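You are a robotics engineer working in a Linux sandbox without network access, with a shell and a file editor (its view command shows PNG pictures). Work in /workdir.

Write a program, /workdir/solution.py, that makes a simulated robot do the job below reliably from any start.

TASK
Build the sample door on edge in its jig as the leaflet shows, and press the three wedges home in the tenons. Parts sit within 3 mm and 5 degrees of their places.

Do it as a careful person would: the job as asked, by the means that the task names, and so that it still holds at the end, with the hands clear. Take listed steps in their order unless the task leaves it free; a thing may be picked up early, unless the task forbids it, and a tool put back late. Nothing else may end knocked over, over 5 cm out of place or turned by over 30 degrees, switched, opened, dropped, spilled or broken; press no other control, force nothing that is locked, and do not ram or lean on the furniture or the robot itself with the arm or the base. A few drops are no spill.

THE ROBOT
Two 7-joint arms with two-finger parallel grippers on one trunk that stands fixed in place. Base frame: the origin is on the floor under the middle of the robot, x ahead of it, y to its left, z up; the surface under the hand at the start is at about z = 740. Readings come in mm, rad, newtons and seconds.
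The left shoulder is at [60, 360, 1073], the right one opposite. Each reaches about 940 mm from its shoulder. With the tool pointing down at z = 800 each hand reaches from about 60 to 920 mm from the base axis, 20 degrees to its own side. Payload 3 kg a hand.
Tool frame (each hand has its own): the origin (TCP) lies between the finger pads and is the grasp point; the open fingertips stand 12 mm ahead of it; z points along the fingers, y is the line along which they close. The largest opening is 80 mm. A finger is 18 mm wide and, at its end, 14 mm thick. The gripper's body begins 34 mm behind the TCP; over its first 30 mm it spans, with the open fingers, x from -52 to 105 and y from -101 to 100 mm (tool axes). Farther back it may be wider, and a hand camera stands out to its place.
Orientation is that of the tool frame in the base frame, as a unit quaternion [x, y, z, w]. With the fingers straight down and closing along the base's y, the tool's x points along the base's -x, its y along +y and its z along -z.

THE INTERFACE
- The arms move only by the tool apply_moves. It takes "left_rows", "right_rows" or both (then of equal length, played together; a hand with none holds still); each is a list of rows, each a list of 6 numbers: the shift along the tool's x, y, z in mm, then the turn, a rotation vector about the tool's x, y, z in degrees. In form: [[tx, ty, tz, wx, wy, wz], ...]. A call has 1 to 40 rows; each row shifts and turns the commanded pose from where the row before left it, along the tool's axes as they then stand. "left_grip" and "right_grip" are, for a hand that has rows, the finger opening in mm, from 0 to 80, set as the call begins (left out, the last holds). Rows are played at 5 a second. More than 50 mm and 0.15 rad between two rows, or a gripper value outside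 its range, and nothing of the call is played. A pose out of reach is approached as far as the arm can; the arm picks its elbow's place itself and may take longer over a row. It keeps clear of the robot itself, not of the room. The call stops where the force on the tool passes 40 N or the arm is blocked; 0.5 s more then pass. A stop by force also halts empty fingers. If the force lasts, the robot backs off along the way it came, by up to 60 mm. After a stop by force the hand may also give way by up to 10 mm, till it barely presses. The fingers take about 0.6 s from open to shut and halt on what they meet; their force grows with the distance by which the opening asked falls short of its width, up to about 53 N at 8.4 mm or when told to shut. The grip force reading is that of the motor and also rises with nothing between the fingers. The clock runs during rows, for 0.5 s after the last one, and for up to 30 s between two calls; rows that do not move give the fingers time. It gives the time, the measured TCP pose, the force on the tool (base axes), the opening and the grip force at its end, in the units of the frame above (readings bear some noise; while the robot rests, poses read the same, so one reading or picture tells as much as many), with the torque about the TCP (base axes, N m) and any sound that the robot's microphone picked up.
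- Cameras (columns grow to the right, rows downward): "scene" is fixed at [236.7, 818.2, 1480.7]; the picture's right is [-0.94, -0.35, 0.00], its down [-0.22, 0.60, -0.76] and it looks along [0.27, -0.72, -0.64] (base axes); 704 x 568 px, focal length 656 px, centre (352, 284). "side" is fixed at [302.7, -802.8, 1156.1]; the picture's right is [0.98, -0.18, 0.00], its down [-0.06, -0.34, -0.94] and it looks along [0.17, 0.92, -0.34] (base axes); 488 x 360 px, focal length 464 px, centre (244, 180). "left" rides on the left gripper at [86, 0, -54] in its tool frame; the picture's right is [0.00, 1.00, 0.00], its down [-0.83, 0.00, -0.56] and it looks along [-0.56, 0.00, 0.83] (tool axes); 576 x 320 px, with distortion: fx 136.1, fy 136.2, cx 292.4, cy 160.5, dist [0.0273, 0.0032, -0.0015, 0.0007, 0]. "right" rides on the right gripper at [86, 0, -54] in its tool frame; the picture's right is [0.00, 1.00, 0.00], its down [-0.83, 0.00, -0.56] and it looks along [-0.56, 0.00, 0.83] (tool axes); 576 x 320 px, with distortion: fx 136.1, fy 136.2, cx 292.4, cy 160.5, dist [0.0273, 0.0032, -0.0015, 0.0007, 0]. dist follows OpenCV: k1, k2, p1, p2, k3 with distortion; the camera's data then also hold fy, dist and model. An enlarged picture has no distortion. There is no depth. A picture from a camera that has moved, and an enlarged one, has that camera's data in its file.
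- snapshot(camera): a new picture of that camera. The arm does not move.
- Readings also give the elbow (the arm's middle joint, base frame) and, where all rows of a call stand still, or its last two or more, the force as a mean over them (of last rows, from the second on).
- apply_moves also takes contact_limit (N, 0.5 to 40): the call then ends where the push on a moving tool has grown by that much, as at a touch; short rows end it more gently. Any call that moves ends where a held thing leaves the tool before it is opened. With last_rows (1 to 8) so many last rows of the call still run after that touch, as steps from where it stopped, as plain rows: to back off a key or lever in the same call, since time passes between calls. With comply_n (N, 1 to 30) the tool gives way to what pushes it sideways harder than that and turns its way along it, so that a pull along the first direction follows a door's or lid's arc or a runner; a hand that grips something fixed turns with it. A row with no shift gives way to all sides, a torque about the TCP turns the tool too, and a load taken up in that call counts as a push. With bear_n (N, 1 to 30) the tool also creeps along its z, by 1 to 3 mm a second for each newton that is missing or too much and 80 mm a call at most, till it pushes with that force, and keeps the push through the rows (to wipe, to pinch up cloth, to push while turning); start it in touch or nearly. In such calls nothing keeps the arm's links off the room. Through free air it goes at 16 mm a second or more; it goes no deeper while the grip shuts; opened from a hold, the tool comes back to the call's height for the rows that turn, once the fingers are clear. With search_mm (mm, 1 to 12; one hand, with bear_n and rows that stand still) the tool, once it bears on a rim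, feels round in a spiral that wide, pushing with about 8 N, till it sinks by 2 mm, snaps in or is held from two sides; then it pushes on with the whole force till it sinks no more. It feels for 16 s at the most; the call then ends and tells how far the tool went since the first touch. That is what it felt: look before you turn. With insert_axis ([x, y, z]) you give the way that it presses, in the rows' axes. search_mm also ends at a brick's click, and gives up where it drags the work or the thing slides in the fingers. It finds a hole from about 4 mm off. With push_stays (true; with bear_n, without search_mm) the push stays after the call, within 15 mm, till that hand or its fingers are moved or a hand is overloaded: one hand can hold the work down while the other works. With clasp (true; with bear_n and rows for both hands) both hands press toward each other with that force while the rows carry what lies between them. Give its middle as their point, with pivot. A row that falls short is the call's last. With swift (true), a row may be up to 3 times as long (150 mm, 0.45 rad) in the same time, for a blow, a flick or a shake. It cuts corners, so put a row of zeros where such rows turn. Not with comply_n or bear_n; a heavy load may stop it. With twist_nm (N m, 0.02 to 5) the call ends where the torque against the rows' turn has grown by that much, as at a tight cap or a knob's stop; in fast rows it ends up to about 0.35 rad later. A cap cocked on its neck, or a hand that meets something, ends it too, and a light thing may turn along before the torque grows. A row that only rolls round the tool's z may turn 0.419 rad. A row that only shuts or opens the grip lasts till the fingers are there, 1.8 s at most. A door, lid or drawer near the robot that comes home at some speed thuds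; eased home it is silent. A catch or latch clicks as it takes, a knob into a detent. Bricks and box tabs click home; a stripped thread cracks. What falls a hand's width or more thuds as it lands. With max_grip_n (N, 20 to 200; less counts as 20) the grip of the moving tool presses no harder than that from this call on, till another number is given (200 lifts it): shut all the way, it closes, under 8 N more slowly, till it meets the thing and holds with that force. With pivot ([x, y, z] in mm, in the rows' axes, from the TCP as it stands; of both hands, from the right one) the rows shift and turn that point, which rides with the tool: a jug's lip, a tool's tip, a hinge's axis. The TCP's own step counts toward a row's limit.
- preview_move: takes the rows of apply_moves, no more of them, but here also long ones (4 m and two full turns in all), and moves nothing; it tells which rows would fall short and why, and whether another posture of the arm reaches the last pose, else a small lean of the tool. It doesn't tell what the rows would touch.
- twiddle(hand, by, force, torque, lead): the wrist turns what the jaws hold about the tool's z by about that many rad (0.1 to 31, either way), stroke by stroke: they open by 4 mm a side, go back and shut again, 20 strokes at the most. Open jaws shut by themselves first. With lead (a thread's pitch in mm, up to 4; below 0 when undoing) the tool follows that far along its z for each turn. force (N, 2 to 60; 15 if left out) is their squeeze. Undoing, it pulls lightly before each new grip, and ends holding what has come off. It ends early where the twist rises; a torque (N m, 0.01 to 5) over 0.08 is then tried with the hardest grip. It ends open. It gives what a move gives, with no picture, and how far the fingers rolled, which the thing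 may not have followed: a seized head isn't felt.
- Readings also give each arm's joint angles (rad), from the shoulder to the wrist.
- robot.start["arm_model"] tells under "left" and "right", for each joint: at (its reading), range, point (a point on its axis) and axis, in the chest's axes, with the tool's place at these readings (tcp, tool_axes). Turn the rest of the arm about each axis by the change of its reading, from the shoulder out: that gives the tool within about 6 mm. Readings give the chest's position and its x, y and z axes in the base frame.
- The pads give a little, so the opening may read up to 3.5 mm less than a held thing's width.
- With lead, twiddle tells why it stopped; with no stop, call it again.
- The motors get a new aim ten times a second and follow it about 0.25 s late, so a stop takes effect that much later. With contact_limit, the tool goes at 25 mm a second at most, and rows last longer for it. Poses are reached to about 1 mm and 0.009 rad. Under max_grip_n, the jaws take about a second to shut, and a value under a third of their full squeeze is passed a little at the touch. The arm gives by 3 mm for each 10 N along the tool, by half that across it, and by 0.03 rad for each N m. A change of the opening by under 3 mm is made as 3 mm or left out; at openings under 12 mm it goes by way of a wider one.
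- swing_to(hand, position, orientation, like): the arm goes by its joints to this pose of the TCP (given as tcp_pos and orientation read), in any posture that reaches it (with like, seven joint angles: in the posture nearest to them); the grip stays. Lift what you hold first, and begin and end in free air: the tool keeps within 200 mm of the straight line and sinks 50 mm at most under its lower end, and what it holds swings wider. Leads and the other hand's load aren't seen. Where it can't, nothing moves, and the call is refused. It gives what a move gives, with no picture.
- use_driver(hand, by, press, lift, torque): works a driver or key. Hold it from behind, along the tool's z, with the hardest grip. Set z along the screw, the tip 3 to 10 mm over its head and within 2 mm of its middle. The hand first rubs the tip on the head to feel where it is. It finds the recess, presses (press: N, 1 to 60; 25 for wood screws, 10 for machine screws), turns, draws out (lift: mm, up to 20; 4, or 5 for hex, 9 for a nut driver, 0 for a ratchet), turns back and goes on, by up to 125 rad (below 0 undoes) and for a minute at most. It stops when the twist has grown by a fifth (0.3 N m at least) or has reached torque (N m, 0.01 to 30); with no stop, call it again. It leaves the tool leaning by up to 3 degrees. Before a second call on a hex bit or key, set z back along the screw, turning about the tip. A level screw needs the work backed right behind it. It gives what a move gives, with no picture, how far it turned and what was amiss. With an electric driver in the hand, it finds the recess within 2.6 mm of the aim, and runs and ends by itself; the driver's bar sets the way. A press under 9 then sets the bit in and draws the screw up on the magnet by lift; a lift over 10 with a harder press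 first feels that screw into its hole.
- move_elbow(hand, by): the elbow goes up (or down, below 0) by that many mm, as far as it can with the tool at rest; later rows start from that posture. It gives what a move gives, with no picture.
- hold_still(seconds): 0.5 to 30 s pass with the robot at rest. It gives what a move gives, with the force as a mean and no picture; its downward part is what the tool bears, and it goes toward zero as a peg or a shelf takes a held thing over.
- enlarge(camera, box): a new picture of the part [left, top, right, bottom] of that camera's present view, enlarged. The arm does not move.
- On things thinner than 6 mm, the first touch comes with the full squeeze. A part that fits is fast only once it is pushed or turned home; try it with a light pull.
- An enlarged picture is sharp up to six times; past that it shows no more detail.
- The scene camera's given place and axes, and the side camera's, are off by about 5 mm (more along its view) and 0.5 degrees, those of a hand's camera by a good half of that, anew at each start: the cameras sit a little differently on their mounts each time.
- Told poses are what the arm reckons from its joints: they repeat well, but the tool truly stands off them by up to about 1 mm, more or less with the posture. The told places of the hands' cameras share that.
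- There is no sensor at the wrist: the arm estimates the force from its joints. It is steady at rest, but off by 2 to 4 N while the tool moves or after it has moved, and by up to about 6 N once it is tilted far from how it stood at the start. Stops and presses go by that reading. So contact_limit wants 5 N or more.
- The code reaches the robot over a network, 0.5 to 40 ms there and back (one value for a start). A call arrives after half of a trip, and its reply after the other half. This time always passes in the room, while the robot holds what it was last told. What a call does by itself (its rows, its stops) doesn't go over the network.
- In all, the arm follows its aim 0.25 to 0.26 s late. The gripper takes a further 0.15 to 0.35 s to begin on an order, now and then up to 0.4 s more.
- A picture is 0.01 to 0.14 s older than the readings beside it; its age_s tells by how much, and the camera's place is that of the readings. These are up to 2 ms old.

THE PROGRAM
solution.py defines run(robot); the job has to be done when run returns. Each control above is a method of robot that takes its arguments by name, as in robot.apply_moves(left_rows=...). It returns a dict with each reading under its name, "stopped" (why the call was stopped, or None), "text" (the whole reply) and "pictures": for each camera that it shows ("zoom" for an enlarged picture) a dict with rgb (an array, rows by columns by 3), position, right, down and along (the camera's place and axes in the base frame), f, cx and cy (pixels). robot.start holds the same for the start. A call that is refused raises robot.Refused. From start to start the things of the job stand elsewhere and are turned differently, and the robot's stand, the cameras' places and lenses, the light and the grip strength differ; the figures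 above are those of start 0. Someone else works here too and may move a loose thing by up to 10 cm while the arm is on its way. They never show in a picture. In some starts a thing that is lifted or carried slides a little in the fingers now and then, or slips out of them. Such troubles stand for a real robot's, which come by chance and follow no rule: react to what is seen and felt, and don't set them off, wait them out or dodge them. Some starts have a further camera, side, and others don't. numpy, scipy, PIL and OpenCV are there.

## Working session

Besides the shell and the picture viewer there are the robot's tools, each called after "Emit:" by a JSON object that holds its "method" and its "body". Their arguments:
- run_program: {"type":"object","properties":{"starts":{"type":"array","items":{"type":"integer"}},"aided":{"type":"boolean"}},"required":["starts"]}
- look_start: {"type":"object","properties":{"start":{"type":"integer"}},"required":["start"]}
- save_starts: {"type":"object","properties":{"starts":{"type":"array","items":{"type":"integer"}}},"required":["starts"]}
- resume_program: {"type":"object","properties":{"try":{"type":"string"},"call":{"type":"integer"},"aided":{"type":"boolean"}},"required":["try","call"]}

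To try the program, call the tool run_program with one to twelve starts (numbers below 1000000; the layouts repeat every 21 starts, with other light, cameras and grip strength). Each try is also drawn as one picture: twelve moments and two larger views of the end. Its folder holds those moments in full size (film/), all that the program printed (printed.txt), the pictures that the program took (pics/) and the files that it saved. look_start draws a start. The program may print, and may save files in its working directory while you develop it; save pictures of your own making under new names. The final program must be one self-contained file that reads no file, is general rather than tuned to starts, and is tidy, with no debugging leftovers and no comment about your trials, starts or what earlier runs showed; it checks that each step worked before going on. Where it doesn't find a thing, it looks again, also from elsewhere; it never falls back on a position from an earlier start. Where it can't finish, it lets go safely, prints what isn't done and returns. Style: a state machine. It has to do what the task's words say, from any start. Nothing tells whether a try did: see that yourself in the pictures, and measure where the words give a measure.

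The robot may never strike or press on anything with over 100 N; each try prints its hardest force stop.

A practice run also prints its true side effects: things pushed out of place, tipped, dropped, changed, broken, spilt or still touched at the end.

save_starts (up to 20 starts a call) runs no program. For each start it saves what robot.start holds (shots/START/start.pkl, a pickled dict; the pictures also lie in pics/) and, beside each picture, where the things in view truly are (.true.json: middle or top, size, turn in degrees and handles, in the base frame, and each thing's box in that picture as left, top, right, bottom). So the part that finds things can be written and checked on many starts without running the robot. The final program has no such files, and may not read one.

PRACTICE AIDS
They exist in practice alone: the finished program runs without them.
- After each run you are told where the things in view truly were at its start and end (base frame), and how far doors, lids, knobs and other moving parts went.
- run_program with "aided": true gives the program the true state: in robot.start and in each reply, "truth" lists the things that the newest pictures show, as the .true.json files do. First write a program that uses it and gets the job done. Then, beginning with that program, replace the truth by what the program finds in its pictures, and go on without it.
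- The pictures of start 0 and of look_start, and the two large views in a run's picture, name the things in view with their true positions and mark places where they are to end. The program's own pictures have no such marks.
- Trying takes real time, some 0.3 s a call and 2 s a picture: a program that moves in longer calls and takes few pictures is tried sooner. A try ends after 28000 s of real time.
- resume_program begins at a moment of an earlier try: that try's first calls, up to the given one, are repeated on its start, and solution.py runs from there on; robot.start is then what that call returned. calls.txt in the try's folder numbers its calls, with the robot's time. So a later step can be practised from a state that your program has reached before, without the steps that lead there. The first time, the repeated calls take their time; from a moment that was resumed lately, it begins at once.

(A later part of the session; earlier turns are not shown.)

```bash
cd /workdir; cat -n src/70_hands.py | sed 's/^ *//' | head -c 29500
```

```text
1	
2	# ---------------------------------------------------------------- taking, passing on and setting down
3	
4	ROLLS = (-18, -12, -6, 6, 12, 18)
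5	STAND_OFF = 60.0
6	EASY = 3.5      # the highest cost of a grasp that is taken without making room first
7	
8	# How a part may be set down: on a face if the hold allows it, else with an end first or on edge.
9	FLAT = [(turn(axis, angle), 0) for axis in (X, Y) for angle in (90, -90)]
10	ASLANT = [(turn(axis, angle), 20 + abs(abs(angle) - 90) / 5) for slant in (15, 30, 50) for axis in (X, Y)
11	          for angle in (90 + slant, 90 - slant, slant - 90, -slant - 90)]
12	ON_EDGE = [(np.eye(4), 20), (turn(X, 180), 20)]
13	RESTS = {"stile": [(np.eye(4), 0), (turn(X, 90), 3), (turn(X, -90), 3), (turn(X, 180), 6)],
14	         "rail": FLAT + ASLANT, "board": FLAT[:2] + ON_EDGE + ASLANT, "wedge": FLAT + ON_EDGE + ASLANT}
15	
16	
17	def fingertips(tilt):
18	    """The tool pose, tilted by so many degrees, in which the lowest edge of the fingertips lies at the origin."""
19	    return turn(Y, tilt) @ shift(9 * np.sign(tilt), 0, -12)
20	
21	
22	class Pick:
23	    """A way for one arm to take one thing."""
24	
25	    def __init__(self, cost, arm, thing, grasp, opening):
26	        self.cost, self.arm, self.thing, self.grasp, self.opening = cost, arm, thing, grasp, opening
27	
28	
29	class Hands(Cell):
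30	    def pick_costs(self, arm, thing, grasps, extra=()):
31	        obstacles = np.vstack([self.room_for(arm, [thing]), *extra])
32	        costs, openings = free_grasps(thing.pose, grasps, obstacles)
33	        tools = thing.pose @ grasps.poses
34	        costs = arm.reach_costs(tools, costs, obstacles)
35	        before = offset(tools, -STAND_OFF * way_in(tools))
36	        return np.where(np.isfinite(arm.reach_costs(before, costs, obstacles)), costs, np.inf), openings
37	
38	    def plan_pick(self, thing, onward=None, extra=()):
39	        """The best way to take the thing, or None.  onward(arm, grasps) gives the cost of what follows."""
40	        best, chance = None, np.random.default_rng(len(thing.attempts))
41	        for rolls in ((0,), ROLLS):
42	            grasps = grasps_of(thing.name, rolls)
43	            for arm in self.arms:
44	                costs, openings = self.pick_costs(arm, thing, grasps, extra)
45	                free = np.flatnonzero(np.isfinite(costs))
46	                if len(free):
47	                    totals = costs[free] + (onward(arm, grasps[free]) if onward else 0)
48	                    totals += thing.attempts.count(arm.name) * (0.5 + 2 * chance.random(len(free)))
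49	                    i = free[totals.argmin()]
50	                    if best is None or totals.min() < best[0]:
51	                        best = totals.min(), Pick(costs[i], arm, thing, grasps[i], openings[i])
52	            if best and best[1].cost < 2.5:
53	                break
54	        return best and best[1]
55	
56	    def covered(self, thing, others):
57	        """True if one of the others lies on the thing."""
58	        others = [other.boxes() for other in others if other is not thing]
59	        lifted = moved_boxes(raised(np.tile(thing.pose, (3, 1, 1)), (4, 10, 20)), thing.shape.boxes)
60	        return bool(others) and least_gaps(lifted, np.vstack(others)).min() < -1.5
61	
62	    def confirm(self, arm, thing, likely=()):
63	        """Look at the thing from close by and put its pose right.  Asks less of one that was found here again."""
64	        views = self.close_look(arm, [thing], arm.tool[:3, 3] + 60 * arm.tool[:3, 2], 190, 0.45)
65	        value, pose = look_for(views, thing, [thing.pose, levelled(thing.pose), *likely], self.all_but(thing))
66	        flat = levelled(pose)
67	        gap = rays_into_boxes(flat[:3, 3], -Z[None], self.room([thing]))[0] - thing.shape.high[1]
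68	        if thing.shape.colour != "wood" and abs(flat[2, 1]) > 0.999 and abs(gap) < 5:    # a thin part on its face
69	            flat_value, flat = look_for(views, thing, [raised(flat, -gap)], self.all_but(thing), LYING)
70	            note(f"flat {flat_value:.2f} against {value:.2f} gap {gap:.1f}")
71	            pose = flat if flat_value > value - 0.15 else pose
72	        note(f"confirm {thing.name} q {value:.2f} moved {np.round(apart(thing.pose, pose), 1)}", views=views, things=[Thing(thing.name, thing.shape, pose)])
73	        if value < 0.48 - 0.06 * min(len(thing.attempts), 4):
74	            raise Lost(f"the {thing.name} is not where it was")
75	        thing.pose = pose
76	
77	    def close_on(self, arm, thing, tool, way, grasp):
78	        """Feel the way in, shut the fingers and check the width of what they hold."""
79	        start, near = arm.tool, offset(tool, -35 * way)
80	        if self.follow(arm, between(start, near, 8, 2) + between(near, tool, 8, 2), contact_limit=8):
81	            self.straight(arm, start)
82	            raise Lost(f"the fingers met something beside the {thing.name}")
83	        self.set_grip(arm, 0)
84	        if not grasp.widths - 11 < arm.opening < grasp.widths + 2.5 or arm.opening < 3:
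85	            self.set_grip(arm, min(80, max(arm.opening, grasp.widths) + 8))
86	            self.straight(arm, start)
87	            raise Lost(f"the fingers did not get the {thing.name}")
88	        grip = inverse(arm.tool) @ thing.pose @ grasp.poses @ inverse(grasp.holds)
89	        arm.held, arm.grip = thing, offset(grip, (inverse(grasp.holds)[1, 3] - grip[1, 3]) * Y)
90	
91	    def lift(self, arm, height=70.0):
92	        """Take the hand up or back into the open, by the freest of a few straight ways."""
93	        start, obstacles = arm.tool, self.obstacles(arm)
94	        ways = [Z, -way_in(start), -start[:3, 2]] + [unit(Z + 0.4 * turn(Z, yaw)[:3, 0]) for yaw in range(0, 360, 45)]
95	
96	        def freedom(option):
97	            way, length = option
98	            tools = np.array([offset(start, way * distance) for distance in (8, 20, 40, height, length)])
99	            if not arm.solve(tools[-1], arm.joints)[1][0]:
100	                return -np.inf
101	            gaps = arm.gaps(tools, obstacles, None, arm.load())
102	            return np.minimum(gaps[:4], 3).sum() + min(gaps[4], 16) / 8 + way[2] - length / 100
103	
104	        way, length = max(itertools.product(ways, (height, height + 50)), key=freedom)
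105	        stopped = self.straight(arm, offset(start, 20 * way), 10, contact_limit=15)
106	        stopped = stopped or self.straight(arm, offset(start, length * way))
107	        if stopped:
108	            raise Lost(f"the {arm.name} hand was stopped as it rose: {stopped}")
109	
110	    def take_up(self, pick):
111	        """Take a thing and lift it.  False if the hand does not get there or turns out to have no room."""
112	        arm, thing = pick.arm, pick.thing
113	        tool = thing.pose @ pick.grasp.poses
114	        if not self.approach(arm, thing, offset(tool, -STAND_OFF * way_in(tool)), pick.opening):
115	            return False
116	        tool = thing.pose @ pick.grasp.poses
117	        if arm.gaps(tool, self.obstacles(arm, [thing]))[0] < -0.3:
118	            return False
119	        self.close_on(arm, thing, tool, way_in(tool), pick.grasp)
120	        self.lift(arm)
121	        self.measure_grip(arm)
122	        thing.attempts = []
123	        return True
124	
125	    def approach(self, arm, thing, tool, opening):
126	        self.park(self.other(arm))
127	        self.set_grip(arm, opening)
128	        thing.attempts.append(arm.name)
129	        self.latest = thing
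130	        if not self.try_travel(arm, tool):
131	            return False
132	        self.confirm(arm, thing)
133	        return True
134	
135	    def measure_grip(self, arm, views=None):
136	        """Find how the held part lies in the fingers, also after it has slid."""
137	        thing = arm.held
138	        views = views or self.close_look(arm, [thing], arm.tool[:3, 3], 200)
139	        value, pose = in_fingers(views, thing, arm.tool, self.all_but(thing))
140	        note(f"grip {thing.name} q {value:.2f} opening {arm.opening} change {to_twist(inverse(arm.tool) @ pose @ inverse(arm.grip)) * [1, 1, 1, 57, 57, 57]}", views=views, things=[Thing(thing.name, thing.shape.outline, pose)])
141	        if value < 0.3:
142	            raise Trouble(f"the {thing.name} cannot be made out in the fingers")
143	        thing.pose, arm.grip = pose, inverse(arm.tool) @ pose
144	
145	    def let_go(self, arm):
146	        """Open the fingers as far as there is room, so that nothing clings to them, and take the hand away."""
147	        thing, arm.held = arm.held, None
148	        obstacles, way = self.obstacles(arm, [thing]), way_in(arm.tool)
149	        tools = np.array([offset(arm.tool, -distance * way) for distance in (0, 20, 40, STAND_OFF)])
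150	        openings = np.minimum(arm.opening + np.array([40, 30, 20, 12, 8]), 80)
151	        gaps = np.array([arm.gaps(tools, obstacles, opening).min() for opening in openings])
152	        self.set_grip(arm, openings[np.argmax(gaps > min(gaps.max() - 0.2, 2))])
153	        stopped = self.straight(arm, tools[-1], 12)
154	        if stopped:
155	            raise Lost(f"the {arm.name} hand caught on its way back: {stopped}")
156	
157	    # -- from hand to hand
158	
159	    def in_sight(self, arm, tools, target):
160	        """True for the tool poses from which no thing in the room hides the target from the camera."""
161	        return box_gaps(rod_box((tools @ arm.mount)[:, :3, 3], target, 30), self.room()).min(1) > 0
162	
163	    def meeting_places(self, holder, others, costs):
164	        """Tool poses for the holder, best first, at which the free hand should reach one of the others."""
165	        partner, chance, count = self.other(holder), np.random.default_rng(0), 30000
166	        parts = np.tile(np.eye(4), (count, 1, 1))
167	        parts[:, :3, :3] = Rotation.random(count, random_state=0).as_matrix()
168	        parts[:, :3, 3] = (chance.uniform((-170, -200, 110), (0, 200, 360), (count, 3))
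169	                           + (self.bench[0, 3], 0, BENCH_HEIGHT))
170	        parts[:len(others)] = holder.held.pose
171	        which = np.arange(count) % len(others)
172	        tools = {holder: parts @ inverse(holder.grip), partner: parts @ others[which]}
173	        total = costs[which] + (parts[:, 2, 3] - BENCH_HEIGHT) / 250
174	        guess = total.copy()
175	        for arm, tool in tools.items():
176	            wrist = tool[:, :3, 3] - 215 * tool[:, :3, 2]
177	            guess += (np.linalg.norm(tool[:, :3, 2] - unit((0.3, -0.6 * arm.side, -0.7)), axis=1) ** 2
178	                      + ((np.linalg.norm(wrist - arm.pivots[0], axis=1) - 520) / 170) ** 2)
179	        guess[:len(others)] = -1
180	        kept, joints = np.argsort(guess)[:900], {}
181	        total = total[kept]
182	        for arm in self.arms:
183	            joints[arm], strain = arm.postures(tools[arm][kept])
184	            total += strain + 0.4 * np.abs(joints[arm] - arm.joints).max(1)
185	        room = np.vstack([self.room(), holder.base_box(), partner.base_box()])
186	        for k in np.argsort(total)[:min(250, np.isfinite(total).sum())]:
187	            mine, theirs = tools[holder][kept[k]], tools[partner][kept[k]]
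188	            held = holder.boxes(mine, joints[holder][k])
189	            if (holder.gaps(mine, room, None, holder.load(), joints[holder][k])[0] > 45
190	                    and holder.gaps(along_z(mine, -STAND_OFF), room)[0] > 20
191	                    and partner.gaps(theirs, room, None, None, joints[partner][k])[0] > 30
192	                    and box_gaps(partner.link_boxes(joints[partner][k])[0], held).min() > 45
193	                    and partner.gaps(theirs, held[-4:])[0] > 45
194	                    and self.in_sight(partner, theirs[None], parts[kept[k], :3, 3])[0]):
195	                note(f"meet cost {total[k]:.1f} at {parts[kept[k], :3, 3]} stay {kept[k] < len(others)}")
196	                yield mine
197	
198	    def meet(self, holder, others, costs):
199	        """Bring the held part to where the free hand reaches one of the other tool poses, given in the part's frame.
200	
201	        Both hands go there; returns the index of the pose.
202	        """
203	        partner = self.other(holder)
204	        for tool in itertools.islice(self.meeting_places(holder, others, costs), 12):
205	            if apart(tool, holder.tool)[0] > 1:
206	                if holder.gaps(tool, partner.boxes(), None, holder.load(), holder.postures(tool)[0])[0] < 30:
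207	                    self.park(partner)
208	                if not self.try_travel(holder, tool):
209	                    continue
210	            tools, obstacles = holder.held.pose @ others, self.obstacles(partner)
211	            joints, strain = partner.postures(tools)
212	            total = costs + strain + 0.4 * np.abs(joints - partner.joints).max(1)
213	            total[partner.gaps(tools, obstacles, None, None, joints) < 10] = np.inf
214	            total[partner.gaps(tools, self.room(), None, None, joints) < 20] = np.inf
215	            total[~self.in_sight(partner, tools, holder.held.pose[:3, 3])] = np.inf
216	            for i in np.argsort(total)[:3]:
217	                if total[i] < costs.min() + 5 and self.try_travel(partner, tools[i]):
218	                    return i
219	        raise Trouble("the hands find no place to meet")
220	
221	    @staticmethod
222	    def beside(hold, width, grasps):
223	        """The gap between a hand that holds a part and another that comes to each of the grasps."""
224	        stages = ((0, 0), (0, 20), (30, 20), (60, 20))
225	        holding = np.vstack([moved_boxes(along_z(hold, -back), hand_boxes(width + play)) for back, play in stages])
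226	        return np.min([least_gaps(moved_boxes(along_z(grasps.holds, -back), hand_boxes(grasps.widths + play)), holding, 25)
227	                       for back, play in stages], axis=0)
228	
229	    def pass_on(self, giver, grasps, costs):
230	        """Hand the held part to the other hand, which takes it with one of the cheapest of these grasps."""
231	        taker, thing = self.other(giver), giver.held
232	        best = np.argsort(costs)[:min(6, (costs < costs.min() + 1.5).sum())]
233	        self.set_grip(taker, min(80, grasps.widths[best].max() + 22))
234	        grasp = grasps[best[self.meet(giver, along_z(grasps.holds[best], -STAND_OFF), costs[best])]]
235	        self.set_grip(taker, min(80, grasp.widths + 22))
236	        views = self.close_look(taker, [thing], thing.pose[:3, 3], 200, 0.4, 2)
237	        poses = [thing.pose @ shift(*slide * thing.shape.length_axis) for slide in (0, -6, 6, -12, 12)]
238	        value, pose = look_for(views, Thing(thing.name, thing.shape.outline, thing.pose), poses, self.all_but(thing))
239	        note(f"pass_on q {value:.2f} moved {np.round(apart(pose, thing.pose), 1)}", views=views, things=[Thing(thing.name, thing.shape, pose)])
240	        if value < 0.4:
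241	            self.measure_grip(giver)
242	            return
243	        tool = pose @ grasp.holds
244	        if taker.gaps(tool, giver.boxes())[0] < 1:
245	            thing.pose, giver.grip = pose, inverse(giver.tool) @ pose
246	            return
247	        self.close_on(taker, Thing(thing.name, thing.shape, pose), tool, tool[:3, 2], grasp)
248	        taker.held, giver.held = thing, None
249	        self.set_grip(giver, min(80, giver.opening + 20))
250	        if self.straight(giver, along_z(giver.tool, -STAND_OFF - 20), 12):
251	            raise Trouble(f"the {giver.name} hand caught on the {thing.name}")
252	        self.park(giver)
253	        self.measure_grip(taker)
254	
255	    def view_side(self, holder, side):
256	        """The free hand's pictures of one narrow side of the held rail or stile."""
257	        thing, looker = holder.held, self.other(holder)
258	        rail = family(thing.name) == "rail"
259	        face = (shift(z=-10) if rail else turn(Y, -90)) @ turn(Z, 90 - 90 * side) @ shift(18)
260	        strip = moved(face, np.outer(np.linspace(-1, 1, 12), (0, 0, 55 if rail else 145)) + X)
261	        hand = moved_boxes(inverse(holder.grip), hand_boxes(holder.opening))
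262	        poses, hidden = [], []
263	        for rise, aside, roll in itertools.product((-40, 0, 40), (-20, 0, 20), range(0, 360, 60)):
264	            pose = face @ turn(Z, aside) @ turn(Y, rise - 90) @ turn(Z, roll) @ shift(*-looker.mount[:3, 3] - 190 * Z)
265	            eye = (pose @ looker.mount)[:3, 3]
266	            if least_gaps(moved_boxes(pose[None], hand_boxes(looker.opening)), hand)[0] > 30:
267	                poses.append(pose)
268	                hidden.append(np.isfinite(rays_into_boxes(eye, unit(strip - eye), hand)).mean())
269	        self.meet(holder, np.array(poses), 5 * np.array(hidden))
270	        return self.close_look(looker, [thing], thing.pose[:3, 3], 200, 0.3, 1 if rail else 3)
271	
272	    def identify(self, holder):
273	        """Tell the kind of a held rail or stile, and which way its groove faces."""
274	        thing, others = holder.held, self.all_but(holder.held)
275	        if family(thing.name) == "rail":
276	            grooved = [groove_darkness(self.view_side(holder, side), thing, side, others) > 0.23 for side in (1, -1)]
277	            if not any(grooved):
278	                raise Trouble("no groove is seen on the rail")
279	            name, pose = "lock rail" if all(grooved) else "end rail", thing.pose @ turn(Z, 0 if grooved[0] else 180)
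280	        else:
281	            scores = sum(stile_evidence(self.view_side(holder, side), thing, others) for side in (1, -1))
282	            note(f"stile scores {scores}")
283	            best = variants(STILES, thing.pose)[scores.argmax()]
284	            name, pose = best.name, best.pose
285	        thing.name, thing.shape, thing.sure = name, SHAPES[name], True
286	        thing.pose, holder.grip = pose, inverse(holder.tool) @ pose
287	
288	    # -- making room
289	
290	    def easy_grasps(self, thing):
291	        """The cheapest grasp from straight above for each place along the part and each way round."""
292	        grasps = grasps_of(thing.name)
293	        tips, bottom = along_z(thing.pose @ grasps.poses, 12), moved(thing.pose, thing.shape.corners)[:, 2].min()
294	        upright = np.flatnonzero((tips[:, 2, 2] < -0.97) & (tips[:, 2, 3] > bottom + 1))
295	        grasps = grasps[upright[np.argsort(grasps.costs[upright])]]
296	        kinds = np.column_stack([grasps.poses[:, :3, 3] @ thing.shape.length_axis, grasps.poses[:, :3, 0]])
297	        return grasps[np.sort(np.unique(kinds.round(), axis=0, return_index=True)[1])]
298	
299	    def ease(self, poses, grasps, obstacles):
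300	        """For each pose of a part, the room (up to 12 mm) that its freest grasp has, less where it is hard to reach."""
301	        tools = (poses[:, None] @ grasps.poses).reshape(-1, 4, 4)
302	        boxes = moved_boxes(tools, np.tile(hand_boxes(grasps.widths + 16), (len(poses), 1, 1)))
303	        lowest = obstacles[:, 2] < BENCH_HEIGHT
304	        room = np.minimum(least_gaps(boxes, obstacles[~lowest], 12), least_gaps(boxes, obstacles[lowest], 12) * 10)
305	        reach = np.min([np.abs(np.linalg.norm((tools[:, :3, 3] - arm.pivots[0])[:, :2], axis=1) - 550)
306	                        for arm in self.arms], axis=0)
307	        return (room - np.maximum(reach - 190, 0) / 4).reshape(len(poses), -1).max(1, initial=-99)
308	
309	    def on_bench(self, points, margin):
310	        local = moved(inverse(self.bench), points)[..., :2]
311	        return ((local > np.maximum(BENCH_TOP[0], WORK_AREA[0])[:2] + margin)
312	                & (local < BENCH_TOP[-1, :2] - margin)).all(-1)
313	
314	    def slides(self, thing):
315	        """The moves that bring a lying part to more room, best first, with nothing in their way."""
316	        obstacles, flat, middle = self.room([thing]), laid_flat(thing), thing.boxes()[0, :3]
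317	        sideways = (0, -12, 12, -30, 30, -55, 55, -85, 85, -120, 120, -170, 170, -230, 230)
318	        moves = np.array([shift(*(middle + (x, y, 0))) @ turn(Z, yaw) @ shift(*-middle)
319	                          for x, y, yaw in itertools.product(range(-120, 121, 6), sideways, range(-48, 49, 6))])
320	        moves = moves[self.on_bench((moves @ flat)[:, :3, 3], 45 if thing.shape.colour == "wood" else 20)
321	                      & (least_gaps(thing.boxes(moves @ raised(flat, 3.5)), obstacles, 5) > 1.5)]
322	        if not len(moves):
323	            return moves
324	        lifted = raised(levelled(thing.pose), 3.5)
325	        least = min(box_gaps(thing.boxes(lifted), obstacles).min(), 2) - 0.5
326	        paths = np.array([between(lifted, move @ lifted, 1e9, 1e9, 8) for move in moves]).reshape(-1, 4, 4)
327	        moves = moves[least_gaps(thing.boxes(paths), obstacles, 5).reshape(-1, 8).min(1) > least]
328	        poses = np.concatenate([moves @ flat, flat[None]])
329	        ease = self.ease(poses, self.easy_grasps(Thing(thing.name, thing.shape, flat)), obstacles)
330	        sizes = np.array([np.dot(apart(pose, flat), (1, 1.5)) for pose in poses])
331	        gain = (ease - ease[-1] - sizes / 25 + len(thing.attempts) * self.chance.random(len(poses)))[:-1]
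332	        return moves[np.argsort(-gain)[:(gain > 0).sum()]]
333	
334	    def presses(self, arm, thing):
335	        """The best tool poses, in a lying part's frame, with the fingertips on its back; their openings and costs."""
336	        box, along = thing.boxes()[0], unit(thing.pose[:3, :3] @ thing.shape.length_axis * (1, 1, 0) + 1e-6 * X)
337	        axes = np.column_stack([np.cross(along, -Z), along, -Z])
338	        width, length, _ = np.abs(axes.T @ box[6:].reshape(3, 3)) @ box[3:6]
339	        spread = np.clip(2 * length - 45, 0, 75)
340	        hands = [(spread, 0, 0), (spread, 0, 180), *itertools.product([0], (0, -0.5, 0.5), range(0, 360, 30))]
341	        tools, openings, costs = map(np.array, zip(*[
342	            (frame(axes, box[:3]) @ shift(x * width, y * length) @ turn(Z, yaw) @ fingertips(tilt),
343	             opening, (tilt / 40) ** 2 + abs(x) + 3 * abs(y) + 2 * (opening < spread))
344	            for (opening, y, yaw), x, tilt in itertools.product(hands, (0, -0.7, 0.7), range(-30, 31, 15))]))
345	        hand, room = hand_boxes(openings), self.room_for(arm, [thing])
346	        while (sunk := least_gaps(moved_boxes(tools, hand[:, :len(FINGERS)]), box[None], 1) < -0.5).any():
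347	            tools = raised(tools, 1.0 * sunk)
348	        for above in (raised(tools, STAND_OFF), raised(tools, 25), tools):
349	            costs[least_gaps(moved_boxes(above, hand), room, 5) < 2] = np.inf
350	        costs[least_gaps(moved_boxes(tools, hand[:, len(FINGERS):]), thing.boxes(), 5) < 2] = np.inf
351	        costs = arm.reach_costs(tools, costs + thing.attempts.count(arm.name), room)
352	        best = np.argsort(costs)[:min(40, np.isfinite(costs).sum())]
353	        return inverse(thing.pose) @ tools[best], openings[best], costs[best]
354	
355	    def plan_drag(self, thing, needed):
356	        """A way to slide a part, by the fingertips on its back, to where a grasp costs no more than needed."""
357	        pose, flat, tried = thing.pose, laid_flat(thing), []
358	        if needed <= EASY and (apart(pose, flat)[1] > 8 or abs(pose[2, :3] @ thing.shape.length_axis) > 0.1):
359	            return None
360	        presses = {arm: found for arm in self.arms if len((found := self.presses(arm, thing))[0])}
361	        for move in self.slides(thing)[:400] if presses else ():
362	            goal, options = move @ pose, []
363	            if len(tried) > 7 or any(sum(apart(goal, other)) < 14 for other in tried):
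364	                continue
365	            for arm, (tools, openings, costs) in presses.items():
366	                room = self.room_for(arm, [thing])
367	                gaps = [least_gaps(moved_boxes(step @ tools, hand_boxes(openings)), room, 5)
368	                        for step in between(pose, goal, 25, 10, 2)]
369	                costs = arm.reach_costs(goal @ tools, np.where(np.min(gaps, axis=0) > 2, costs, np.inf), room)
370	                options.append((costs.min(), arm, tools[costs.argmin()], openings[costs.argmin()]))
371	            cost, arm, press, opening = min(options, key=first)
372	            if np.isfinite(cost):
373	                tried.append(goal)
374	                thing.pose = move @ flat
375	                pick, thing.pose = self.plan_pick(thing), pose
376	                if (pick.cost if pick else np.inf) <= needed:
377	                    note(f"drag {thing.name} by {(goal - pose)[:3, 3]} {apart(goal, pose)[1]:.0f} deg {arm.name} cost {cost:.1f} opening {opening} at {(pose @ press)[:3, 3]} z {(pose @ press)[:3, 2]} then {pick and pick.cost}")
378	                    return arm, thing, press, opening, goal
379	        return None
380	
381	    def drag(self, arm, thing, press, opening, goal):
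382	        if not self.approach(arm, thing, raised(thing.pose @ press, STAND_OFF), opening):
383	            return
384	        start = thing.pose
385	        self.straight(arm, raised(start @ press, 12))
386	        if self.straight(arm, raised(start @ press, -12), 3, contact_limit=5):
387	            end = goal @ press
388	            end[2, 3] = arm.tool[2, 3]
389	            self.follow(arm, [arm.tool] * 6 + between(arm.tool, end, 7, 2), bear_n=7,
390	                        insert_axis=(-arm.tool[2, :3]).tolist())
391	            thing.pose = goal
392	            thing.pose = laid_flat(thing)
393	        self.lift(arm, 50)
394	        self.confirm(arm, thing, between(thing.pose, start, 6, 6))
395	
396	    def parking_places(self, arm, extra=(), shunned=()):
397	        """A few different tool poses that set the held part down, best first.
398	
399	        It can be taken from there again although the extra boxes stand, and lies well off the shunned things.
400	        """
401	        thing, obstacles, opening = arm.held, self.room_for(arm), min(80, arm.opening + 14)
402	        spots = [moved(self.bench, (x, y, 0)) for x in range(-215, 320, 25) for y in range(-480, 450, 30)]
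403	        options, places = [], []
404	        for face, penalty in RESTS[family(thing.name)]:
405	            if any(cost <= penalty for cost, _ in options):
406	                break
407	            face = raised(face, -moved(face, thing.shape.corners)[:, 2].min())
408	            fall = max(0, 1 - arm.gaps(face @ inverse(arm.grip), as_box(BENCH_TOP)[None], opening)[0])
409	            if (face @ inverse(arm.grip))[2, 2] > -0.2 or fall > 10:
410	                continue
411	            face, penalty = raised(face, fall), penalty + fall
412	            turns = np.array([turn(Z, yaw) @ face for yaw in range(0, 360, 15)])
413	            poses = offset(np.tile(turns, (len(spots), 1, 1)), np.repeat(spots, len(turns), 0))
414	            poses = poses[self.on_bench(posed_points(poses, thing.shape.corners), 8).all(1)]
415	            clear = least_gaps(thing.boxes(poses), obstacles[obstacles[:, 2] > BENCH_HEIGHT], 30)
416	            poses, clear = poses[clear > 12], clear[clear > 12]
417	            costs = penalty + np.linalg.norm(poses[:, :3, 3] - thing.pose[:3, 3], axis=1) / 300 + (30 - clear) / 12
418	            for other in shunned:
419	                if other is not thing and len(poses):
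420	                    costs += (115 - least_gaps(thing.boxes(poses), other.boxes(), 115)) / 15
421	            poses, costs = poses[np.argsort(costs)[:1500]], np.sort(costs)[:1500]
422	            grasps = self.easy_grasps(Thing(thing.name, thing.shape, face))
423	            again = grasps[np.flatnonzero(np.linalg.norm(grasps.poses[:, :3, 3], axis=1) < 50)[:12]]
424	            if len(again.poses) and len(poses):
425	                costs += np.where(self.ease(poses, again, np.vstack([self.room(), *extra])) > 7, 0, 15)
426	            tools = poses @ inverse(arm.grip)
427	            costs += np.where(arm.gaps(tools, obstacles, opening) > 0.3, 0, np.inf)
428	            costs += np.degrees(np.arccos(np.clip((tools[:, :3, 0] @ arm.tool[:3, 0]), -1, 1))) / 150
429	            costs = arm.reach_costs(tools, costs, obstacles)
430	            options += [(costs[i], tools[i]) for i in np.argsort(costs)[:300] if np.isfinite(costs[i])]
431	        for _, tool in sorted(options, key=first):
432	            if len(places) < 6 and all(sum(apart(tool, other)) > 100 for other in places):
433	                places.append(tool)
434	        return places
435	
436	    def set_down(self, arm, extra=(), shunned=()):
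437	        """Lay the held part on the bench.  False if there is no place for it."""
438	        self.park(self.other(arm))
439	        for tool in self.parking_places(arm, extra, shunned):
440	            if self.try_travel(arm, raised(tool, 45)):
441	                self.straight(arm, raised(tool, 12))
442	                self.lower(arm, 15)
443	                return True
444	        return False
445	
446	    def lower(self, arm, depth):
447	        """Go down until the held part touches, and let it go."""
448	        self.straight(arm, raised(arm.tool, -depth), 4, contact_limit=6)
449	        self.let_go(arm)
```

```bash
cd /workdir; cat -n src/80_door.py | sed 's/^ *//'
```

```text
1	
2	# ---------------------------------------------------------------- fitting the parts into the door
3	
4	STILE_TOP = JIG_FLOOR + 2 * STILE_HALF
5	TENON_TOP = STILE_TOP - SHOULDER_LOW + RAIL_HALF
6	DOOR_TOP = STILE_TOP - SHOULDER_LOW + SHOULDER_HIGH + 2 * STILE_HALF
7	FRONT = 80.0    # parts come to the door from so far on its open side
8	
9	# A part goes in tilted, so that one long edge of it dips under the rim, and is slid against the far
10	# wall before it is set upright.  Height of the rim over the bench, half width at that edge, tilt
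11	# (degrees), where the edge starts and ends across the door, how deep it dips.
12	ENTRIES = {"hinge stile": (26.0, 11.0, 8.0, -2.5, 1.2, 3.3), "rail": (STILE_TOP, 4.5, 15.0, -2.3, 2.0, 2.5),
13	           "board": (TENON_TOP, 4.5, 0.0, 0.0, 0.0, 2.0), "lock stile": (TENON_TOP, SLOT, 20.0, 3.5, -2.0, 2.2),
14	           "wedge": (DOOR_TOP, 4.3, 15.0, -0.6, 1.6, 1.6)}
15	
16	
17	class Seat:
18	    """A place in the door, in the jig's frame, and the thing that sits there."""
19	
20	    def __init__(self, name, x, z, base=None, turned=False):
21	        self.name, self.base = name, base
22	        self.fill(None)
23	        self.place, self.spin = shift(x, 0, z), turn(Z, 180 * turned)
24	        self.entry = ENTRIES.get(name) or ENTRIES[family(name)]
25	        self.bottom = SHAPES[name].low[2]
26	        self.depth = self.entry[0] - z - self.bottom
27	        self.play = 0.7 if name == "hinge stile" else 1.3      # step along the door between attempts
28	
29	    def fill(self, thing):
30	        self.thing, self.snapped, self.checks, self.settled = thing, False, 0, False
31	
32	    def takes(self, thing):
33	        return thing.name == self.name if thing.sure else family(thing.name) == family(self.name)
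34	
35	    def pose(self, jig, across=0.0, height=0.0, tilt=0.0):
36	        """The seated pose, or one that is shifted and tilted about the leading edge."""
37	        door = self.base.thing.pose @ inverse(self.base.place) if self.base and self.base.thing else jig
38	        edge = shift(0, self.entry[1], self.bottom)
39	        return door @ self.place @ shift(0, across, height) @ edge @ turn(X, -tilt) @ inverse(edge) @ self.spin
40	
41	    def rise(self, jig, pose):
42	        """How far the higher end of a thing in that pose is above its place."""
43	        ends = np.outer((-1, 1), SHAPES[self.name].high * X)
44	        return (moved(pose, ends) - moved(self.pose(jig), ends))[:, 2].max()
45	
46	    def hover(self, jig):
47	        """Over the rim; a stile waits to one side, where it does not hide the door from the camera."""
48	        return self.pose(jig, 30 if family(self.name) == "stile" else self.entry[3], self.depth + 12, self.entry[2])
49	
50	    def way_in(self, jig):
51	        _, _, tilt, start, end, dip = self.entry
52	        steps = [(start, -12, tilt), (start, -4, tilt), (start, dip, tilt), (start, dip, tilt)]
53	        if tilt:
54	            steps += [((start + end) / 2, dip, tilt), (end, dip, tilt), (end, dip + 0.4, tilt)]
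55	            steps += [(end, dip + 0.4 + 2 * t, tilt * (1 - t)) for t in np.linspace(0, 1, 7)[1:]]
56	            steps += [(end, dip + 3.5, 0), (0, dip + 3.5, 0)]
57	        poses = [self.pose(jig, across, self.depth - depth, angle) for across, depth, angle in steps]
58	        return self.end_first(poses) if self.name == "hinge stile" else poses
59	
60	    def end_first(self, poses):
61	        """The way in with one end dipping first and sliding against its wall, for a pocket that has no lead-in."""
62	        end = shift(SHAPES[self.name].high[0], 0, self.bottom)
63	        stages = [(0, -2.5, 1.3), (1, -2.5, 1.3), (2, -2.5, 1.3), (2, -2.5, 1.3), (2, 1.6, 1.3), (2, 1.6, 1.3), (2, 1.6, 0.6)]
64	        stages += [(k, 1.6 if k < 4 else 0.5, 0) for k in range(2, len(poses))]
65	        return [poses[k] @ shift(along) @ end @ turn(Y, pitch) @ inverse(end) for k, along, pitch in stages]
66	
67	
68	def leaflet_steps():
69	    """The seats, step by step as the leaflet shows them."""
70	    hinge = Seat("hinge stile", 0, JIG_FLOOR + STILE_HALF)
71	    lock, rail = Seat("lock stile", 0, DOOR_TOP - STILE_HALF, hinge), STILE_TOP - SHOULDER_LOW
72	    rails = [Seat("end rail", -PITCH, rail, hinge), Seat("lock rail", 0, rail, hinge),
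73	             Seat("end rail", PITCH, rail, hinge, True)]
74	    boards = [[Seat(colour + " board", x, STILE_TOP - GROOVE + BOARD_HALF * (2 * row + 1), hinge)
75	               for x in (PITCH / 2, -PITCH / 2)] for row, colour in enumerate(("red", "white", "red"))]
76	    wedges = [Seat("wedge", x, TENON_TOP - FORK_DEPTH + WEDGE_HALF, lock) for x in (0, PITCH, -PITCH)]
77	    return [[hinge], rails, *boards, [lock], wedges]
78	
79	
80	class Fitter(Hands):
81	    def __init__(self, robot):
82	        super().__init__(robot)
83	        self.steps = leaflet_steps()
84	        self.seats = [seat for step in self.steps for seat in step]
85	
86	    @property
87	    def jig(self):
88	        return self.thing("jig").pose
89	
90	    def built(self):
91	        return [seat.thing for seat in self.seats if seat.thing]
92	
93	    def seat_costs(self, arm, seat, holds, widths):
94	        """For tool poses in the part's frame: the cost of fitting it so, which way round, and the height to let go at."""
95	        obstacles, symmetries = self.room_for(arm), SHAPES[seat.name].symmetries
96	        costs, drops = np.full((2, len(symmetries), len(holds)), np.inf)
97	        board = family(seat.name) == "board"
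98	        heights, needed = ([135, 110, *range(84, -1, -6)], 3.0) if board else ([24, 12, 0], 0.3)
99	        for k, symmetry in enumerate(symmetries):
100	            tools = seat.pose(self.jig) @ symmetry @ holds
101	            left = np.flatnonzero((tools[:, 2, 2] < -0.45) & (tools[:, 2, 3] > seat.pose(self.jig)[2, 3] - 4)
102	                                  & ((widths < 20) | (not board)))
103	            if not len(left):
104	                continue
105	            hand, room = hand_boxes(widths[left] + 8), np.full(len(tools), -1.0)
106	            free = np.min([least_gaps(moved_boxes(pose @ symmetry @ holds[left], hand), obstacles, 5)
107	                           for pose in (seat.hover(self.jig), seat.way_in(self.jig)[2])], axis=0) > 0.5
108	            for height in [h for h in heights if h < seat.depth]:
109	                gaps = least_gaps(moved_boxes(raised(tools[left[free]], height), hand[free]), obstacles, 5)
110	                free[free] = gaps > needed
111	                drops[k, left[free]], room[left[free]] = height, gaps[gaps > needed]
112	            cost = (3 * (1 + tools[:, 2, 2]) + 3 * np.abs(tools[:, :3, 1] @ self.jig[:3, 0]) + drops[k] / 25
113	                    + np.maximum(4 - room, 0) / 4)
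114	            cost[drops[k] > (85 if board else 0)] = np.inf
115	            costs[k] = arm.reach_costs(raised(tools, np.minimum(drops[k], 100)), cost, obstacles)
116	        best, each = costs.argmin(0), np.arange(len(holds))
117	        return costs[best, each], best, drops[best, each]
118	
119	    def seat_grasps(self, arm, name, seats):
120	        """The square grasps that let the arm fit the part into one of the seats, with all their costs."""
121	        grasps = grasps_of(name)
122	        costs = grasps.costs + np.min([self.seat_costs(arm, seat, grasps.holds, grasps.widths)[0] for seat in seats], axis=0)
123	        if family(name) == "rail":
124	            costs += 1.5 * (grasps.widths > 10)
125	        return grasps[np.isfinite(costs)], costs[np.isfinite(costs)]
126	
127	    def line_up(self, arm, seat):
128	        """Look at the held part and the door together.  Returns the arm's error there."""
129	        references, kind = [self.thing("jig"), *self.built()], family(seat.name)
130	        rim = moved(seat.pose(self.jig), (0, 0, seat.depth + seat.bottom))
131	        views = self.close_look(arm, [arm.held, *references], rim, 150 if kind == "stile" else 100, 0.25, 4)
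132	        error = self.arm_error(views, references)
133	        if kind == "rail":
134	            views += self.close_look(arm, [arm.held], arm.tool[:3, 3], 50, 0.3, 1)
135	        self.measure_grip(arm, views)
136	        note(f"line_up {seat.name} {seat.place[0, 3]} {arm.name} error {to_twist(inverse(arm.tool) @ error @ arm.tool) * [1, 1, 1, 57, 57, 57]}", views=views, things=references)
137	        return error
138	
139	    def snap_heard(self):
140	        return "snap" in self.sounds or "click" in self.sounds
141	
142	    def enter(self, seat, thing):
143	        """Take the thing to be in its seat until a look shows otherwise."""
144	        seat.fill(thing)
145	        seat.snapped, thing.pose, thing.loose = self.snap_heard(), seat.pose(self.jig), False
146	
147	    def sink(self, arm, seat, goal, drop):
148	        """Lower the part that has entered its seat, and press a wedge.  True if it goes deep enough."""
149	        self.straight(arm, raised(goal, 0 if drop else -6), 5, contact_limit=18)
150	        note(f"  lowered drop {drop} at {to_twist(inverse(goal) @ arm.tool) * [1, 1, 1, 57, 57, 57]} force {arm.force}")
151	        short = arm.tool[2, 3] - goal[2, 3]
152	        if seat.name != "wedge":
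153	            return short < 6
154	        if short < 10 and not self.snap_heard():
155	            self.follow(arm, [arm.tool] * 10, bear_n=30, insert_axis=(-arm.tool[2, :3]).tolist())
156	            note(f"  pressed at {to_twist(inverse(goal) @ arm.tool) * [1, 1, 1, 57, 57, 57]} force {arm.force}")
157	        return short < 10 or self.snap_heard()
158	
159	    def insert(self, arm, seat):
160	        """Bring the held part into its seat and let it go.  False if the hold does not allow that."""
161	        thing, self.sounds = arm.held, ""
162	        self.park(self.other(arm))
163	        for attempt, along in enumerate((0.0, 0.0, 0.0, 1.0, -1.0, 2.0, -2.0)):
164	            costs, which, drops = self.seat_costs(arm, seat, inverse(arm.grip)[None], np.array([arm.opening]))
165	            if not np.isfinite(costs[0]):
166	                return False
167	            symmetry, hover = thing.shape.symmetries[which[0]], seat.hover(self.jig)
168	            if attempt == 0 or apart(thing.pose, hover @ symmetry)[1] > 45:
169	                above = raised(hover, 35) @ symmetry @ inverse(arm.grip)
170	                if not (self.built() and self.try_travel(arm, offset(above, FRONT * self.jig[:3, 1]))):
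171	                    self.travel(arm, above)
172	            self.straight(arm, hover @ symmetry @ inverse(arm.grip))
173	            before = arm.grip
174	            error = offset(self.line_up(arm, seat), self.jig[:3, 0] * along * seat.play)
175	            if max(apart(before, arm.grip)) > 4:
176	                continue
177	            hold = symmetry @ inverse(arm.grip)
178	            way = [error @ pose @ hold for pose in seat.way_in(self.jig)]
179	            stopped = self.follow(arm, between(arm.tool, way[0], 12, 3) + way[1:])
180	            note(f"  entered {attempt} {stopped} at {to_twist(inverse(way[-1] @ inverse(hold) @ inverse(symmetry)) @ arm.tool @ inverse(hold) @ inverse(symmetry)) * [1, 1, 1, 57, 57, 57]} force {arm.force}")
181	            if not stopped and self.sink(arm, seat, error @ seat.pose(self.jig, 0, drops[0]) @ hold, drops[0]):
182	                self.enter(seat, thing)
183	                self.let_go(arm)
184	                return True
185	            if self.straight(arm, raised(arm.tool, way[0][2, 3] - arm.tool[2, 3]), 6):
186	                raise Trouble(f"the {thing.name} is stuck")
187	        thing.sure = thing.shape.colour != "wood"
188	        raise Trouble(f"the {thing.name} does not go in")
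189	
190	    def press_down(self, seat, pose):
191	        """Push the seat's thing, which is in that pose, down with the shut fingertips; a stile at its higher end."""
192	        shape, self.sounds = seat.thing.shape, ""
193	        spots = moved(pose, [(x, 0, shape.high[2]) for x in ((-95, 95) if family(seat.name) == "stile" else (0,))])
194	        tools = np.array([frame(self.jig[:3, :3], spots[spots[:, 2].argmax()]) @ turn(Z, yaw) @ DOWN
195	                          @ fingertips(tilt) for yaw in range(0, 360, 90) for tilt in (0, -15, 15)])
196	        options = []
197	        for arm in self.arms:
198	            room = self.room_for(arm, [seat.thing])
199	            costs = np.where(arm.gaps(raised(tools, -4), room, 0) > 1.5, 40 * (1 + tools[:, 2, 2]), np.inf)
200	            options += [(cost, arm, tool, room) for cost, tool in zip(arm.reach_costs(tools, costs, room), tools)]
201	        cost, arm, tool, room = min(options, key=first)
202	        if np.isfinite(cost):
203	            above = raised(tool, self.jig[2, 3] + max(TENON_TOP + 55, tool[2, 3] - self.jig[2, 3] + 25) - tool[2, 3])
204	            way = np.array(between(raised(tool, 6), raised(tool, -seat.rise(self.jig, pose) - 14), 1.5, 1))
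205	            self.park(self.other(arm))
206	            self.set_grip(arm, 0)
207	            self.travel(arm, above)
208	            if not self.straight(arm, way[0], 10):
209	                self.follow(arm, way[arm.gaps(way, room) > 0.5], contact_limit=36 if seat.name == "wedge" else 20)
210	            note(f"  press {seat.name} {arm.name} at {to_twist(inverse(tool) @ arm.tool) * [1, 1, 1, 57, 57, 57]} force {arm.force}")
211	            seat.snapped |= self.snap_heard()
212	            self.straight(arm, above, 12)
213	
214	    def inspect(self, views, seat):
215	        """Whether the seat's thing is there (None if it is hidden), and its pose.  A new one may sit high."""
216	        thing, nominal, others = seat.thing, seat.pose(self.jig), self.all_but(seat.thing)
217	        value, pose, needed = 1.0, nominal, 0.42 if thing.shape.colour == "wood" else 0.3
218	        if not seat.settled:
219	            fits = [look_for(views, thing, [raised(nominal, height)], others, SEATED)
220	                    for height in np.arange(0, seat.depth, 4)]
221	            value, pose = max(fits, key=lambda pair: pair[0] - min(apart(pair[1], nominal)[0], 8) / 150)
222	            pose = pose if value > needed else nominal
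223	        share, count = coloured_share(views, Thing(thing.name, thing.shape, pose), others)
224	        note(f"{'check' if seat.settled and share > 0.7 else 'seen'} {seat.name} {seat.place[0, 3]} q {value:.2f} colour {share:.2f} {count} off {to_twist(inverse(nominal) @ pose) * [1, 1, 1, 57, 57, 57]}")
225	        return None if count < 5 else bool(share > 0.45 and value > needed), pose
226	
227	    def view_door(self, arm, seat):
228	        """Pictures of the door's face from the robot's side that show the thing in this seat."""
229	        things = [self.thing("jig"), *self.built()]
230	        wanted = moved(seat.pose(self.jig), seat.thing.shape.lattice(0))
231	        middle = (wanted.mean(0) + np.mean([thing.pose[:3, 3] for thing in things], axis=0)) / 2
232	        eyes = [(middle + self.jig[:3, :3] @ (x * arm.side, y, z), abs(x) / 40 + abs(y - z - 10) / 70)
233	                for x in (0, 50, 110) for y, z in ((240, 160), (210, 200), (170, 240), (120, 280))]
234	        if not self.aim(arm, middle, eyes, wanted):
235	            return []
236	        views = self.close_look(arm, things, middle, 230, 0.45, 4)
237	        fit(views, things[:2], station_priors(views), self.things, (3.0, 1.2))
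238	        note("view_door", views=views, things=things)
239	        return views
```

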